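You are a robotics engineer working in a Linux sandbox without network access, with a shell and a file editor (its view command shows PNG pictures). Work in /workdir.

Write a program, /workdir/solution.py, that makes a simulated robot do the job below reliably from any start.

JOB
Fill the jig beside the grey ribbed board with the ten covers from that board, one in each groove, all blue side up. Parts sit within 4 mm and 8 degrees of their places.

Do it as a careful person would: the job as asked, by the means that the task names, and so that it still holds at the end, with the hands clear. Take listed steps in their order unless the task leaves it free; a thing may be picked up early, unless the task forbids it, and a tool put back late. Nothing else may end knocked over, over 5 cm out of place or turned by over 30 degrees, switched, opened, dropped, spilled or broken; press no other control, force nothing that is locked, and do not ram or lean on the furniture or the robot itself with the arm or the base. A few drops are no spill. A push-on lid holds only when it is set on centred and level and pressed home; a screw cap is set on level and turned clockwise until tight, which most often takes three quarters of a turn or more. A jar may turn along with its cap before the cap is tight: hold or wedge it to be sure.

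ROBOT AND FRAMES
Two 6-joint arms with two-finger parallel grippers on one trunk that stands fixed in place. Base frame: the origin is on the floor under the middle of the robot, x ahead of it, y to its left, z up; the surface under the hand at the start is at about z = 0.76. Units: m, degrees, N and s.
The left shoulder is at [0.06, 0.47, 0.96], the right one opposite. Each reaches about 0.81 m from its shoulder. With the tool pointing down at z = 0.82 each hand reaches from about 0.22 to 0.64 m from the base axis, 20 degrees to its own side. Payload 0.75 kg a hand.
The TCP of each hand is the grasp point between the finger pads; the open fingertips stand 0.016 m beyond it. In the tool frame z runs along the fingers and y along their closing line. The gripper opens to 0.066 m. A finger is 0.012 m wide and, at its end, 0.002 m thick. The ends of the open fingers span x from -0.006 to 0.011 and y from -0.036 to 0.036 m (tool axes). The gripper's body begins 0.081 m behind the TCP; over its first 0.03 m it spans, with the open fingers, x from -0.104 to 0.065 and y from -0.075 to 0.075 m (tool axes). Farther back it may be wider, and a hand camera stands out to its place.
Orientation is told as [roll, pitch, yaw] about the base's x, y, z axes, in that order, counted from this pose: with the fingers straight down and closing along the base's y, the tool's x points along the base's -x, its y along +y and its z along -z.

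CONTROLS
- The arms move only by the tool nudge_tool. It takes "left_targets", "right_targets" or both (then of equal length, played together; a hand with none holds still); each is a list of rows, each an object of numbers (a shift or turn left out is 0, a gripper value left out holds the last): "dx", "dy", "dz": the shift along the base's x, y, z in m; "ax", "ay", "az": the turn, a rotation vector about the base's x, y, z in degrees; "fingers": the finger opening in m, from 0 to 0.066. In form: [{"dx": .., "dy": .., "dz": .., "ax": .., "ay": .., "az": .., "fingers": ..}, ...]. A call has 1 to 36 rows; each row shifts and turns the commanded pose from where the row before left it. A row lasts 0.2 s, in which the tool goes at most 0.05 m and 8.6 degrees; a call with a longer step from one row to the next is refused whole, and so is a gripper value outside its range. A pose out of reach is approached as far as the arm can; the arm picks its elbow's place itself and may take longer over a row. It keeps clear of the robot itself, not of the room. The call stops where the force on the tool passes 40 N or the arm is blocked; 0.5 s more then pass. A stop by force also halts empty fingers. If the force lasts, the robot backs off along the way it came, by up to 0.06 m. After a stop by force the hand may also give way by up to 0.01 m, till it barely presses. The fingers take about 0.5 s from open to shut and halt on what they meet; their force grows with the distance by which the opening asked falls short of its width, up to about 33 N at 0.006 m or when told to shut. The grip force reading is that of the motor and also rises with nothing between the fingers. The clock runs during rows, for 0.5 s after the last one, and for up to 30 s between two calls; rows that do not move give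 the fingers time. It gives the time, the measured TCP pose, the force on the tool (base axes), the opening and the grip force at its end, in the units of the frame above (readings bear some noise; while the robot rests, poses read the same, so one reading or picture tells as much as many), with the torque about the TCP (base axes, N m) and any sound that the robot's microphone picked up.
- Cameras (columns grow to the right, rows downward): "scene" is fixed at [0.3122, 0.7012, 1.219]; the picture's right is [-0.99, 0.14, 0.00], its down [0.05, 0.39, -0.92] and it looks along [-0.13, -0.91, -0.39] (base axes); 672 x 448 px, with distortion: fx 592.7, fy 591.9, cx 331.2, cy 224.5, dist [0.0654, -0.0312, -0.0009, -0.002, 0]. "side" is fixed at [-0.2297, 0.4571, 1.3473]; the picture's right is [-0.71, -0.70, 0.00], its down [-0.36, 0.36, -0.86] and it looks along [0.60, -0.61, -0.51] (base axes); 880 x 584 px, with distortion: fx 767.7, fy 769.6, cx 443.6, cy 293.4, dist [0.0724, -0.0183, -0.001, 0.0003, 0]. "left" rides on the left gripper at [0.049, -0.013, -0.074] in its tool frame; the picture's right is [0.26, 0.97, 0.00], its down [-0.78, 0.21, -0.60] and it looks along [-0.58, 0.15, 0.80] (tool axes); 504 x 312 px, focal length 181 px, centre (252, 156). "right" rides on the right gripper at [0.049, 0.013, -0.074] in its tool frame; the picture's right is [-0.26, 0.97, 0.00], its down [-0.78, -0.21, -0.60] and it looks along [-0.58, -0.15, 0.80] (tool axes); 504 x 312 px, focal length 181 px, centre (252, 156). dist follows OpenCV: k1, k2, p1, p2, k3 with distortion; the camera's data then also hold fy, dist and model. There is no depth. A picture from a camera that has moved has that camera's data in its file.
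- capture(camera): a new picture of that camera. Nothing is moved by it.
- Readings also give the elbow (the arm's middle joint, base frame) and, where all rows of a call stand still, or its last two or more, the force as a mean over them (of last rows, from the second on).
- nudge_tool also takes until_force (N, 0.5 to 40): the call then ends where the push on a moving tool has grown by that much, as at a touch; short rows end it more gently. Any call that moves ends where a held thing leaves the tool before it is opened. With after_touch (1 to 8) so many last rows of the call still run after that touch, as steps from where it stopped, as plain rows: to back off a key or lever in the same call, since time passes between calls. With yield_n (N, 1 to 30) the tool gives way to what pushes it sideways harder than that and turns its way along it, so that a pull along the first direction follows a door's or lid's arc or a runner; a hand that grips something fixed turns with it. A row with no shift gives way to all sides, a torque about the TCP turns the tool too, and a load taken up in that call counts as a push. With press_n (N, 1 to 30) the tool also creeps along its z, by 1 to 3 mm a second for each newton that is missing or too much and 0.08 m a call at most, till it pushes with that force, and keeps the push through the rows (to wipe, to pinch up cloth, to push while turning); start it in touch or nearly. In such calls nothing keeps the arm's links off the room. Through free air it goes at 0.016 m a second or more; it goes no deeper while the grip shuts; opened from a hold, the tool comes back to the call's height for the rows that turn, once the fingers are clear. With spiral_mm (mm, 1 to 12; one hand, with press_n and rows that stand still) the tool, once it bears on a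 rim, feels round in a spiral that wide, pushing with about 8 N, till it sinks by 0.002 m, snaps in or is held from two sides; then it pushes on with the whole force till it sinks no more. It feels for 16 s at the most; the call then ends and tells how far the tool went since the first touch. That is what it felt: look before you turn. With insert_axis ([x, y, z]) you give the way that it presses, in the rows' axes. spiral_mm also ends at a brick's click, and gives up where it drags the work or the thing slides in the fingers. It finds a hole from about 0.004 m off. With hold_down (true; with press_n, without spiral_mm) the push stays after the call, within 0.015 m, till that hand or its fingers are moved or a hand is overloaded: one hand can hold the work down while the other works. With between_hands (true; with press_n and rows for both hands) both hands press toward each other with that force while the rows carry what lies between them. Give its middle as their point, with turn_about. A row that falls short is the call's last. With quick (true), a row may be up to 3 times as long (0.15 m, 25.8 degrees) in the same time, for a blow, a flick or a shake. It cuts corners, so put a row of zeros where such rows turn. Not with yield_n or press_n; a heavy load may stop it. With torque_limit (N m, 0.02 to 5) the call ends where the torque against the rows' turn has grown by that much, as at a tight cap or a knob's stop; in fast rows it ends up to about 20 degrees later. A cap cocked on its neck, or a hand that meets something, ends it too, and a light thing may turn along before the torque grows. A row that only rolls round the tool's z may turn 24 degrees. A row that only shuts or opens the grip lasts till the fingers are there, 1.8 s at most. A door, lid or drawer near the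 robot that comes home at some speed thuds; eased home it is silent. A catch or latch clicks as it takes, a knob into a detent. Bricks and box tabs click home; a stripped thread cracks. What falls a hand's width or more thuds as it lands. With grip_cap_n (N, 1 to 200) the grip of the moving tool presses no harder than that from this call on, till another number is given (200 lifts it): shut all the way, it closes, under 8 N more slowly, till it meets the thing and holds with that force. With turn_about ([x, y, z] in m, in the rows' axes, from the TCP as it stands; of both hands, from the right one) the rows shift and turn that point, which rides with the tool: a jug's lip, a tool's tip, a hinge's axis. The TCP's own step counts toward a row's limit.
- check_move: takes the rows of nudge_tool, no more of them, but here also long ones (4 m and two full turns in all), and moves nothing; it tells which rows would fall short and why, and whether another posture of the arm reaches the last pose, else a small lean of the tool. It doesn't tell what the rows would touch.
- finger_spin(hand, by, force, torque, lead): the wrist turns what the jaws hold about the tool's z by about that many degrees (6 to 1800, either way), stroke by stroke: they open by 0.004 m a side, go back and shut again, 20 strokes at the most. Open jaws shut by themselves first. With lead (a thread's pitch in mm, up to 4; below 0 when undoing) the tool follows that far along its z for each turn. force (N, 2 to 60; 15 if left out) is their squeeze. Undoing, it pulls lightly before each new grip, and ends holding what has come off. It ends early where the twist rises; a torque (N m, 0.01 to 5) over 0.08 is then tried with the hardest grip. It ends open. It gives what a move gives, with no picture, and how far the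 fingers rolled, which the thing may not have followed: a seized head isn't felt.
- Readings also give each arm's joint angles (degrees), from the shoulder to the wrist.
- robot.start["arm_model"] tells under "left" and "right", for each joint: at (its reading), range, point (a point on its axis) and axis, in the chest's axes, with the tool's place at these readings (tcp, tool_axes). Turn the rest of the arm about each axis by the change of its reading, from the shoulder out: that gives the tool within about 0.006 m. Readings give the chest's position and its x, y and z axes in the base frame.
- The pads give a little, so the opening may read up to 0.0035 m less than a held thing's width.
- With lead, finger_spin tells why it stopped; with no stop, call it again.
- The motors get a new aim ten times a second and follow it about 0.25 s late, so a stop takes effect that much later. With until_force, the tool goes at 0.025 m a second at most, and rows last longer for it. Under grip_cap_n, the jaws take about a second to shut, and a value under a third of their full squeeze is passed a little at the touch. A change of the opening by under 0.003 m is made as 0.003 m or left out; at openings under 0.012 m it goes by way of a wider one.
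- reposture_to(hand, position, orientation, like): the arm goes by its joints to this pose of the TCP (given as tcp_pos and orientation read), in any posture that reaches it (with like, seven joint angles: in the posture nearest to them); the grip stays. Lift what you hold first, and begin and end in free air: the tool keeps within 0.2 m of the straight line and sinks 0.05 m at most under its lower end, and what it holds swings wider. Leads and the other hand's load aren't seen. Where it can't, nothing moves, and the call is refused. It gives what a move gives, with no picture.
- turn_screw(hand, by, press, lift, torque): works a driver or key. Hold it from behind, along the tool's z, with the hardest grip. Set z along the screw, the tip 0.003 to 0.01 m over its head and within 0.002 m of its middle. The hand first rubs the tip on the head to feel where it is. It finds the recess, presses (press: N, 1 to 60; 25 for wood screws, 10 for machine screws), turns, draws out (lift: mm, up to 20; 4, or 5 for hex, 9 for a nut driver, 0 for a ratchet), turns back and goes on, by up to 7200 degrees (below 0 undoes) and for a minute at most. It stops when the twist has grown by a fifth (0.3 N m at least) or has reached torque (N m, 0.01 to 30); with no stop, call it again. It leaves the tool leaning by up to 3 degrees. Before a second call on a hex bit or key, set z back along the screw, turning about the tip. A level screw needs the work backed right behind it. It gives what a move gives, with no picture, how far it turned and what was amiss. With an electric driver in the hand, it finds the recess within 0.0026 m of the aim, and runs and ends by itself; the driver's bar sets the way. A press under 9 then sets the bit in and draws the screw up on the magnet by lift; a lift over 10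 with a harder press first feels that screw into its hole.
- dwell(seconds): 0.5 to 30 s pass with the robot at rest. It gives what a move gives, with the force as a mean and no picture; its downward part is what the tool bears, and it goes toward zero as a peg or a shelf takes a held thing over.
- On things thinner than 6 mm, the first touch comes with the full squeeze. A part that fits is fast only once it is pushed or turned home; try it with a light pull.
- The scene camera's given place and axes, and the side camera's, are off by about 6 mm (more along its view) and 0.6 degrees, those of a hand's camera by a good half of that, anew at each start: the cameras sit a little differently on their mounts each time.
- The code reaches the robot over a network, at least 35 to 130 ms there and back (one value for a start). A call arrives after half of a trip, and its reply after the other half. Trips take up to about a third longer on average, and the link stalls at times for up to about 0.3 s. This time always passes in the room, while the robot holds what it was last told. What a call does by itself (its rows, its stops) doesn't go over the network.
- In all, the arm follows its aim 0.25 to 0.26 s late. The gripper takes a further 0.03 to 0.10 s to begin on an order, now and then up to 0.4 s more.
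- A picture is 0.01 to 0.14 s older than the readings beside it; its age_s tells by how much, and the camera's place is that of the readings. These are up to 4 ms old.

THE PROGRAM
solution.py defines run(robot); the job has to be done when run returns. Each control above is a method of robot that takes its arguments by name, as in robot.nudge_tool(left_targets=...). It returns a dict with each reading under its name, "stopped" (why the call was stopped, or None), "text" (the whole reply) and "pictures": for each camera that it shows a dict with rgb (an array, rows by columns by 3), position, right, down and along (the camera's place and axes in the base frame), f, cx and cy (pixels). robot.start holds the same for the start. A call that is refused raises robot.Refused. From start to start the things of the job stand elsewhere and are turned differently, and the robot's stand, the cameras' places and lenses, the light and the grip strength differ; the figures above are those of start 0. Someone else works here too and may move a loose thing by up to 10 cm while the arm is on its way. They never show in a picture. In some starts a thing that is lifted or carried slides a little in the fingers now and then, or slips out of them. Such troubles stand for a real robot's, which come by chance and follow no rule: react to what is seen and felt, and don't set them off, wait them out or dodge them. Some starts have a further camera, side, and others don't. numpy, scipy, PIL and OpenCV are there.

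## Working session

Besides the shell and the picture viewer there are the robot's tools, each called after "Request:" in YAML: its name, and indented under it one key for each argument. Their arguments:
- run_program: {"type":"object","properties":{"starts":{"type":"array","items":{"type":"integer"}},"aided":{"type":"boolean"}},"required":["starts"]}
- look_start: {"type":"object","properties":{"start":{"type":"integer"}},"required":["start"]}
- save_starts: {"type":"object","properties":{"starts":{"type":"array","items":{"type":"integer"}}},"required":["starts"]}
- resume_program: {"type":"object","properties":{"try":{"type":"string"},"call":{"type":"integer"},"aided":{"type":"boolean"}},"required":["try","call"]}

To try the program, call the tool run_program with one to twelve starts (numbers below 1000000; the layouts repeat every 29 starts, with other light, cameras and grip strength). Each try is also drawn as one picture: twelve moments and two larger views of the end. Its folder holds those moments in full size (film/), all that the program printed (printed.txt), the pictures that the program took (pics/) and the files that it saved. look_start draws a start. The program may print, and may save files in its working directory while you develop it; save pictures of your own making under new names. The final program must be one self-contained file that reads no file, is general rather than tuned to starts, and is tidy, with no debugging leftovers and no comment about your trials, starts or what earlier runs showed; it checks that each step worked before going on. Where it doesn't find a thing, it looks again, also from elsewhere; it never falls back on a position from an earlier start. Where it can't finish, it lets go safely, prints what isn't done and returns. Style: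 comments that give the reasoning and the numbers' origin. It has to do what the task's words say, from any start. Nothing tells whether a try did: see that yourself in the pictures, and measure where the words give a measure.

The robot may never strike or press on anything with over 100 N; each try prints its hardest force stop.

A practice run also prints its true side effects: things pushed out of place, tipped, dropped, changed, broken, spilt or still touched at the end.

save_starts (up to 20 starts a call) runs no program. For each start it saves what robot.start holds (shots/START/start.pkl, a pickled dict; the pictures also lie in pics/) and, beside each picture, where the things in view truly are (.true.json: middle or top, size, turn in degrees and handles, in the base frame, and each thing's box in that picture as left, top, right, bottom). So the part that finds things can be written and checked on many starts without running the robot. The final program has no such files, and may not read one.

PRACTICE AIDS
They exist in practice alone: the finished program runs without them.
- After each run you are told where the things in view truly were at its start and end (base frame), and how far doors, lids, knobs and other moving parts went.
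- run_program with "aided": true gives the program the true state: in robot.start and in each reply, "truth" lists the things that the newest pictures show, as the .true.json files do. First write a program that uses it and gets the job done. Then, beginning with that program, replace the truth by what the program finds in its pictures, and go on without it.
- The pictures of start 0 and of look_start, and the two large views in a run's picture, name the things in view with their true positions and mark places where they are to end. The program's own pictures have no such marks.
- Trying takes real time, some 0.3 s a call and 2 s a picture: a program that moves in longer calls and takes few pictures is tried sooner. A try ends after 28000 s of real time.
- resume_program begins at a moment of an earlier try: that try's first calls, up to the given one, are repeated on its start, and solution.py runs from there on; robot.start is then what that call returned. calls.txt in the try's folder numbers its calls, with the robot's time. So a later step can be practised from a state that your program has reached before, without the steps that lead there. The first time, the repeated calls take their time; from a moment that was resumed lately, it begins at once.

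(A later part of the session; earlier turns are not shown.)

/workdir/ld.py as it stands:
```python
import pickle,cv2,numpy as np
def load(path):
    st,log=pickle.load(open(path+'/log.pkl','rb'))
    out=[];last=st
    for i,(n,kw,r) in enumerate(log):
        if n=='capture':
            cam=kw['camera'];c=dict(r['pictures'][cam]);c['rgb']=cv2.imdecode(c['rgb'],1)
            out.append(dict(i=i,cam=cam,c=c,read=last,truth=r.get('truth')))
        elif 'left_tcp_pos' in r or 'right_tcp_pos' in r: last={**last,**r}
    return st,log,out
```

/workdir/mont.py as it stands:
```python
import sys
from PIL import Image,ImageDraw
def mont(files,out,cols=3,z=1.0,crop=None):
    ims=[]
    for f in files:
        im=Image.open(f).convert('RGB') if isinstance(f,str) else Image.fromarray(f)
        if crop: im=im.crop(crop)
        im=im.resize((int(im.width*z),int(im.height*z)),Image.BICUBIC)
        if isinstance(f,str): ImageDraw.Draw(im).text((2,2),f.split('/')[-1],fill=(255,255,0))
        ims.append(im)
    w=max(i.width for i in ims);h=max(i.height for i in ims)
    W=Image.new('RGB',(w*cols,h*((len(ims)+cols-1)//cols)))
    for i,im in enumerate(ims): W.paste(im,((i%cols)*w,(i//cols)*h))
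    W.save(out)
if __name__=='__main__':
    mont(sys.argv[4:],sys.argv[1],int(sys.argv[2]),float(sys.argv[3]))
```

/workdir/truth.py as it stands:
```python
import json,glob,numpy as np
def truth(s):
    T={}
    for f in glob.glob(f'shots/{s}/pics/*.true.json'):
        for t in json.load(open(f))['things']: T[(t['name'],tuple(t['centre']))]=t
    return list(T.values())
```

```bash
cd /workdir && ls runs && ls runs/009_start0 | head -20 && cat vis1.py | head -60 && cat vis2.py && cat e5.py && python3 -c "
from truth import *
for t in truth(0): print(t)
"
```

```text
002_start1
004_start0
005_start0
006_start0
006_start1
006_start2
007_start0
008_start0
009_start0
009_start15
009_start24
009_start27
009_start3
009_start30
calls.txt
film
film.png
log.pkl
pics
printed.txt
solution.py
exec(open('src/10_geom.py').read())
exec(open('src/20_arm0.py').read())
from ld import load
np.set_printoptions(precision=2,suppress=True,linewidth=200)
MOUNT={'left':frame(np.array([[0.2561,0.9667,0.0001],[-0.7758,0.2056,-0.5966],[-0.5767,0.1527,0.8026]]).T,np.array([48.7,-12.8,-73.5])*MM),
 'right':frame(np.array([[-0.2558,0.9667,0.0002],[-0.7757,-0.2052,-0.5969],[-0.577,-0.1528,0.8023]]).T,np.array([48.7,12.9,-74.5])*MM)}
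MOUNT={k:inv(TIP)@v for k,v in MOUNT.items()}
class Pic:
    def __init__(s,shot,cam):
        s.rgb=shot['rgb'].astype(np.float32);s.f=shot['f'];s.c=np.array([shot['cx'],shot['cy']])-.5;s.cam=cam
        s.soft=cv2.GaussianBlur(s.rgb,(0,0),0.6)
    def project(s,P):
        X=apply(inv(s.cam),P);return X[...,:2]/np.maximum(X[...,2:],1e-3)*s.f+s.c
    def sample(s,im,px):
        px=px.astype(np.float32);return cv2.remap(im,px[...,0],px[...,1],cv2.INTER_CUBIC,borderMode=cv2.BORDER_REPLICATE)
    def inside(s,px,m=2): return (px>m).all(-1)&(px<np.array(s.rgb.shape[1::-1])-1-m).all(-1)
def line(a,b,step=1.5):
    a=np.array(a,float);b=np.array(b,float);k=int(np.linalg.norm(b-a)/step)+2
    return np.c_[np.linspace(a,b,k)*MM,np.tile(unit(b-a),(k,1))]
def fit(pic,T0,model,score,sigma,ranges,bias=True,T=None):
    """model rows: point, tangent (inside lies to the left seen from the camera, i.e. counter-clockwise)"""
    T=T0.copy() if T is None else T.copy();grow=0
    for rg in ranges:
        M=model(T) if callable(model) else model
        P,D=M[:,:3],M[:,3:6]
        u=pic.project(apply(T,P));t=unit(pic.project(apply(T,P+1e-4*D))-u);n=np.c_[-t[:,1],t[:,0]]
        s=np.arange(-rg-2,rg+2.01,0.5);S=u[:,None]+n[:,None]*s[None,:,None]
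        pr=pic.sample(pic.soft,S);g,gate=score(pr[:,1:-3],pr[:,3:-1],pr[:,:-4],pr[:,4:]);ss=s[2:-2]
        gate=gate&pic.inside(S[:,2:-2])
        k=np.argmax(g*gate*(1-0.4*(ss/rg)**2),1).clip(1,len(ss)-2);i=np.arange(len(k))
        a,b,d=g[i,k-1],g[i,k],g[i,k+1];off=ss[k]+(0.25*(a-d)/np.minimum(a-2*b+d,-1e-6)).clip(-.5,.5)
        ok=(b>8)&gate[i,k]&(np.abs(off)<rg-.3)&pic.inside(u)
        tgt=(u+n*off[:,None])[ok];nn=n[ok];Pk=P[ok]
        for it in range(5):
            C=inv(pic.cam)@T;X=apply(C,Pk);r=np.sum((X[:,:2]/X[:,2:]*pic.f+pic.c-tgt)*nn,1)+grow
            G=np.c_[nn,-np.sum(nn*X[:,:2],1)/X[:,2]]*pic.f/X[:,2:]@C[:3,:3]
            J=np.c_[G,np.cross(Pk,G),np.ones(len(r))]
            sc=max(0.12*rg,0.3);w=1/(1+(r/sc)**2)/sc**2/4
            x=np.r_[gap(np.eye(4),inv(T0)@T),grow];pw=1/np.r_[sigma,0.3 if bias else 1e-3]**2
            H=J.T@(J*w[:,None])+np.diag(pw);dx=-np.linalg.solve(H,J.T@(w*r)+pw*x)
            T=T@pose(dx[:3],dx[3:6]);grow+=dx[6]
    return dict(T=T,r=r,ok=ok,tgt=tgt,grow=grow,n=int((np.abs(r)<.6).sum()),vis=int(pic.inside(u).sum()),sd=np.sqrt(np.diag(np.linalg.inv(H))),u=u)
def fingers(w):
    out=[]
    for s in (1,-1):
        A=np.array([5.2,s*(w/2+.11),0]);B=np.array([-4.3,s*(w/2+.11),0]);o=np.array([.21,.42*s,-1]);i=np.array([-.35,.09*s,-1]);A1=A+[0,1.91*s,0]
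        for a,b in ((A1+20*o,A1+2*o),(A+.2*(B-A),A+.8*(B-A)),(B+2*i,B+20*i)):
            out.append(line(*((a,b) if s>0 else (b,a)),1.3))
    return np.vstack(out)
def sc_finger(a,b,A,B): return (b-a)@[.3,.59,.11],A@[.3,.59,.11]<120
def calib(shot,side,w):
    pic=Pic(shot,MOUNT[side]);best=None
    for x in (-4,0,4):
        for y in (-3,0,3):
            o=fit(pic,np.eye(4),fingers(w*1e3),sc_finger,np.array([4*MM,4*MM,5*MM,.3*DEG,.3*DEG,.3*DEG]),(8,5,3,2,2),T=shift(x*MM,y*MM))
            if best is None or o['n']>best['n']: best=o
    return inv(best['T'])@MOUNT[side],best
def draw(pic,os,z=3):
    im=cv2.resize(pic.rgb.astype(np.uint8),None,fx=z,fy=z,interpolation=cv2.INTER_CUBIC)
    for o in os:
for _f in ('10_geom','20_arm0','30_vision'): exec(open(f'src/{_f}.py').read())
from ld import load
from mont import mont
np.set_printoptions(precision=2,suppress=True,linewidth=200)
from vis1 import MOUNT,FR,truthpose
def draw(pic,os,z=3):
    im=cv2.resize(pic.rgb.astype(np.uint8),None,fx=z,fy=z,interpolation=cv2.INTER_CUBIC)
    for o in os:
        for p in o['u']: cv2.circle(im,tuple(((p+.5)*z).clip(-1e4,1e4).astype(int).tolist()),1,(255,0,255),-1)
        for p,r in zip(o['tgt'],o['r']): cv2.circle(im,tuple(((p+.5)*z).astype(int).tolist()),1,(255,255,0) if abs(r)<.7 else (255,0,0),-1)
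    return im
def cls(p): 
    c=p.classes;return (c[...,:1]*128+c[...,1:2]*[-128,30,-128]+c[...,2:3]*[-128,-60,127]+c[...,3:]*[127,0,-128]).astype(np.uint8)
np.set_printoptions(precision=2,suppress=True,linewidth=200)
def _run(robot):
    T=robot.start['truth']
    board=[t for t in T if 'ribbed' in t['name']][0];jig=[t for t in T if 'jig' in t['name']][0]
    B=pose(board['centre'][:2]+[0.771],(0,0,board['yaw']*DEG));J=pose(jig['centre'][:2]+[0.776],(0,0,jig['yaw']*DEG))
    R=Arm(robot,'right');R.sync();L=Arm(robot,'left');L.sync()
    park={'left':shift(0.33,0.42,1.0)@FINGERS_DOWN,'right':shift(0.30,-0.36,1.0)@FINGERS_DOWN}
    def go(a,T,w=0.066,pic=True,rep=0):
        q=a.posture(T)
        if q is None: print('unreachable');return
        e=a.approach(q,w,True);print(a.side,'r %.3f'%np.linalg.norm(T[:2,3]-a.points[1][:2]),q/DEG,e[:3]*1e3,a.lag/DEG)
        if pic: robot.capture(camera=a.side)
        E=[a.approach(q)[:3]*1e3 for _ in range(rep)]
        if rep: print('  rep',np.mean(E,0),np.std(E,0),np.abs(E).max(0),a.lag/DEG)
    go(R,park['right'],pic=False)
    go(L,shift(0.30,0.10,0.97)@FINGERS_DOWN)
    for u,v,yaw in [(-0.038,-0.078,0),(-0.038,0.078,0),(0.038,0.039,0),(0.038,-0.078,0),(0.038,-0.039,180)]:
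        go(L,B@shift(u,v,0.045)@spin(z=yaw*DEG)@FINGERS_DOWN,0.03 if v>0 else 0.066,rep=5*(v==0.078))
    go(L,B@shift(0,0,0.13)@FINGERS_DOWN)
    go(L,park['left'],pic=False)
    go(R,shift(0.30,-0.12,0.97)@FINGERS_DOWN)
    for u,v,yaw in [(0.038,-0.078,180),(0.038,0,180),(-0.038,-0.078,180)]:
        go(R,B@shift(u,v,0.045)@spin(z=yaw*DEG)@FINGERS_DOWN,0.03,rep=5*(v==0))
    for yaw in (0,180):
        go(R,shift(0.33,-0.1,0.86)@spin(z=heading(J)+yaw*DEG)@FINGERS_DOWN,pic=False)
        go(R,J@shift(0,0,0.10)@spin(z=yaw*DEG)@FINGERS_DOWN)
        for v in (-0.0666,0.0666):
            go(R,J@shift(0,v,0.035)@spin(z=yaw*DEG)@FINGERS_DOWN,0.012,rep=5*(v>0 and yaw==0))
    go(R,park['right'],pic=False)
{'name': 'grooved jig number eight', 'centre': [0.349, -0.108, 0.768], 'size': [0.072, 0.168, 0.016], 'yaw': 84.0, 'tilt': 0, 'foot_top_z': [0.76, 0.776], 'box': [126, 15, 176, 99]}
{'name': 'moulded cover', 'centre': [0.268, 0.124, 0.773], 'size': [0.062, 0.013, 0.005], 'yaw': -97.0, 'tilt': 0, 'foot_top_z': [0.771, 0.776], 'box': [266, 48, 299, 67]}
{'name': 'moulded cover', 'centre': [0.254, 0.051, 0.773], 'size': [0.062, 0.013, 0.005], 'yaw': -96.0, 'tilt': 0, 'foot_top_z': [0.771, 0.776], 'box': [224, 28, 261, 48]}
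{'name': 'moulded cover', 'centre': [0.307, 0.117, 0.773], 'size': [0.062, 0.013, 0.005], 'yaw': -103.0, 'tilt': 0, 'foot_top_z': [0.771, 0.776], 'box': [257, 70, 288, 89]}
{'name': 'moulded cover', 'centre': [0.292, 0.042, 0.773], 'size': [0.062, 0.013, 0.005], 'yaw': -100.0, 'tilt': 180, 'foot_top_z': [0.771, 0.776], 'box': [217, 52, 251, 71]}
{'name': 'moulded cover', 'centre': [0.345, 0.112, 0.773], 'size': [0.062, 0.013, 0.005], 'yaw': -99.0, 'tilt': 0, 'foot_top_z': [0.771, 0.776], 'box': [250, 91, 279, 107]}
{'name': 'moulded cover', 'centre': [0.33, 0.034, 0.773], 'size': [0.062, 0.013, 0.005], 'yaw': -96.0, 'tilt': 0, 'foot_top_z': [0.771, 0.776], 'box': [210, 74, 243, 90]}
{'name': 'moulded cover', 'centre': [0.383, 0.104, 0.773], 'size': [0.062, 0.013, 0.005], 'yaw': -102.0, 'tilt': 180, 'foot_top_z': [0.771, 0.776], 'box': [243, 108, 270, 123]}
{'name': 'moulded cover', 'centre': [0.368, 0.027, 0.773], 'size': [0.062, 0.013, 0.005], 'yaw': -94.0, 'tilt': 0, 'foot_top_z': [0.771, 0.776], 'box': [205, 94, 236, 108]}
{'name': 'moulded cover', 'centre': [0.421, 0.094, 0.773], 'size': [0.062, 0.013, 0.005], 'yaw': -107.0, 'tilt': 0, 'foot_top_z': [0.771, 0.776], 'box': [236, 123, 261, 138]}
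{'name': 'moulded cover', 'centre': [0.406, 0.019, 0.773], 'size': [0.062, 0.013, 0.005], 'yaw': -106.0, 'tilt': 0, 'foot_top_z': [0.771, 0.776], 'box': [201, 109, 229, 125]}
{'name': 'ribbed board', 'centre': [0.338, 0.073, 0.765], 'size': [0.15, 0.2, 0.011], 'yaw': -101.0, 'tilt': 0, 'foot_top_z': [0.76, 0.771], 'box': [199, 12, 307, 141]}
{'name': 'press lever', 'centre': [0.609, -0.22, 1.078], 'handles': [[0.585, -0.22, 1.167]], 'moves': 'turns', 'axis': [0.0, -1.0, 0.0], 'pivot': [0.65, -0.22, 0.925], 'now': -0.0, 'shut_open': [0.0, 80.0]}
{'name': 'hand roller', 'centre': [0.51, 0.063, 0.772], 'size': [0.135, 0.046, 0.024], 'yaw': -90.0, 'tilt': 0, 'foot_top_z': [0.76, 0.785], 'box': [202, 145, 257, 167]}
{'name': 'roller wheel', 'centre': [0.51, 0.0, 0.775], 'moves': 'turns', 'axis': [1.0, 0.0, 0.0], 'pivot': [0.51, 0.0, 0.775], 'now': 0.4, 'shut_open': [0.0, 360.0], 'box': [198, 145, 211, 164]}
{'name': 'plastic cover', 'centre': [0.498, 0.28, 0.776], 'size': [0.062, 0.013, 0.005], 'yaw': -90.0, 'tilt': 0, 'foot_top_z': [0.773, 0.778], 'box': [302, 167, 314, 173]}
```

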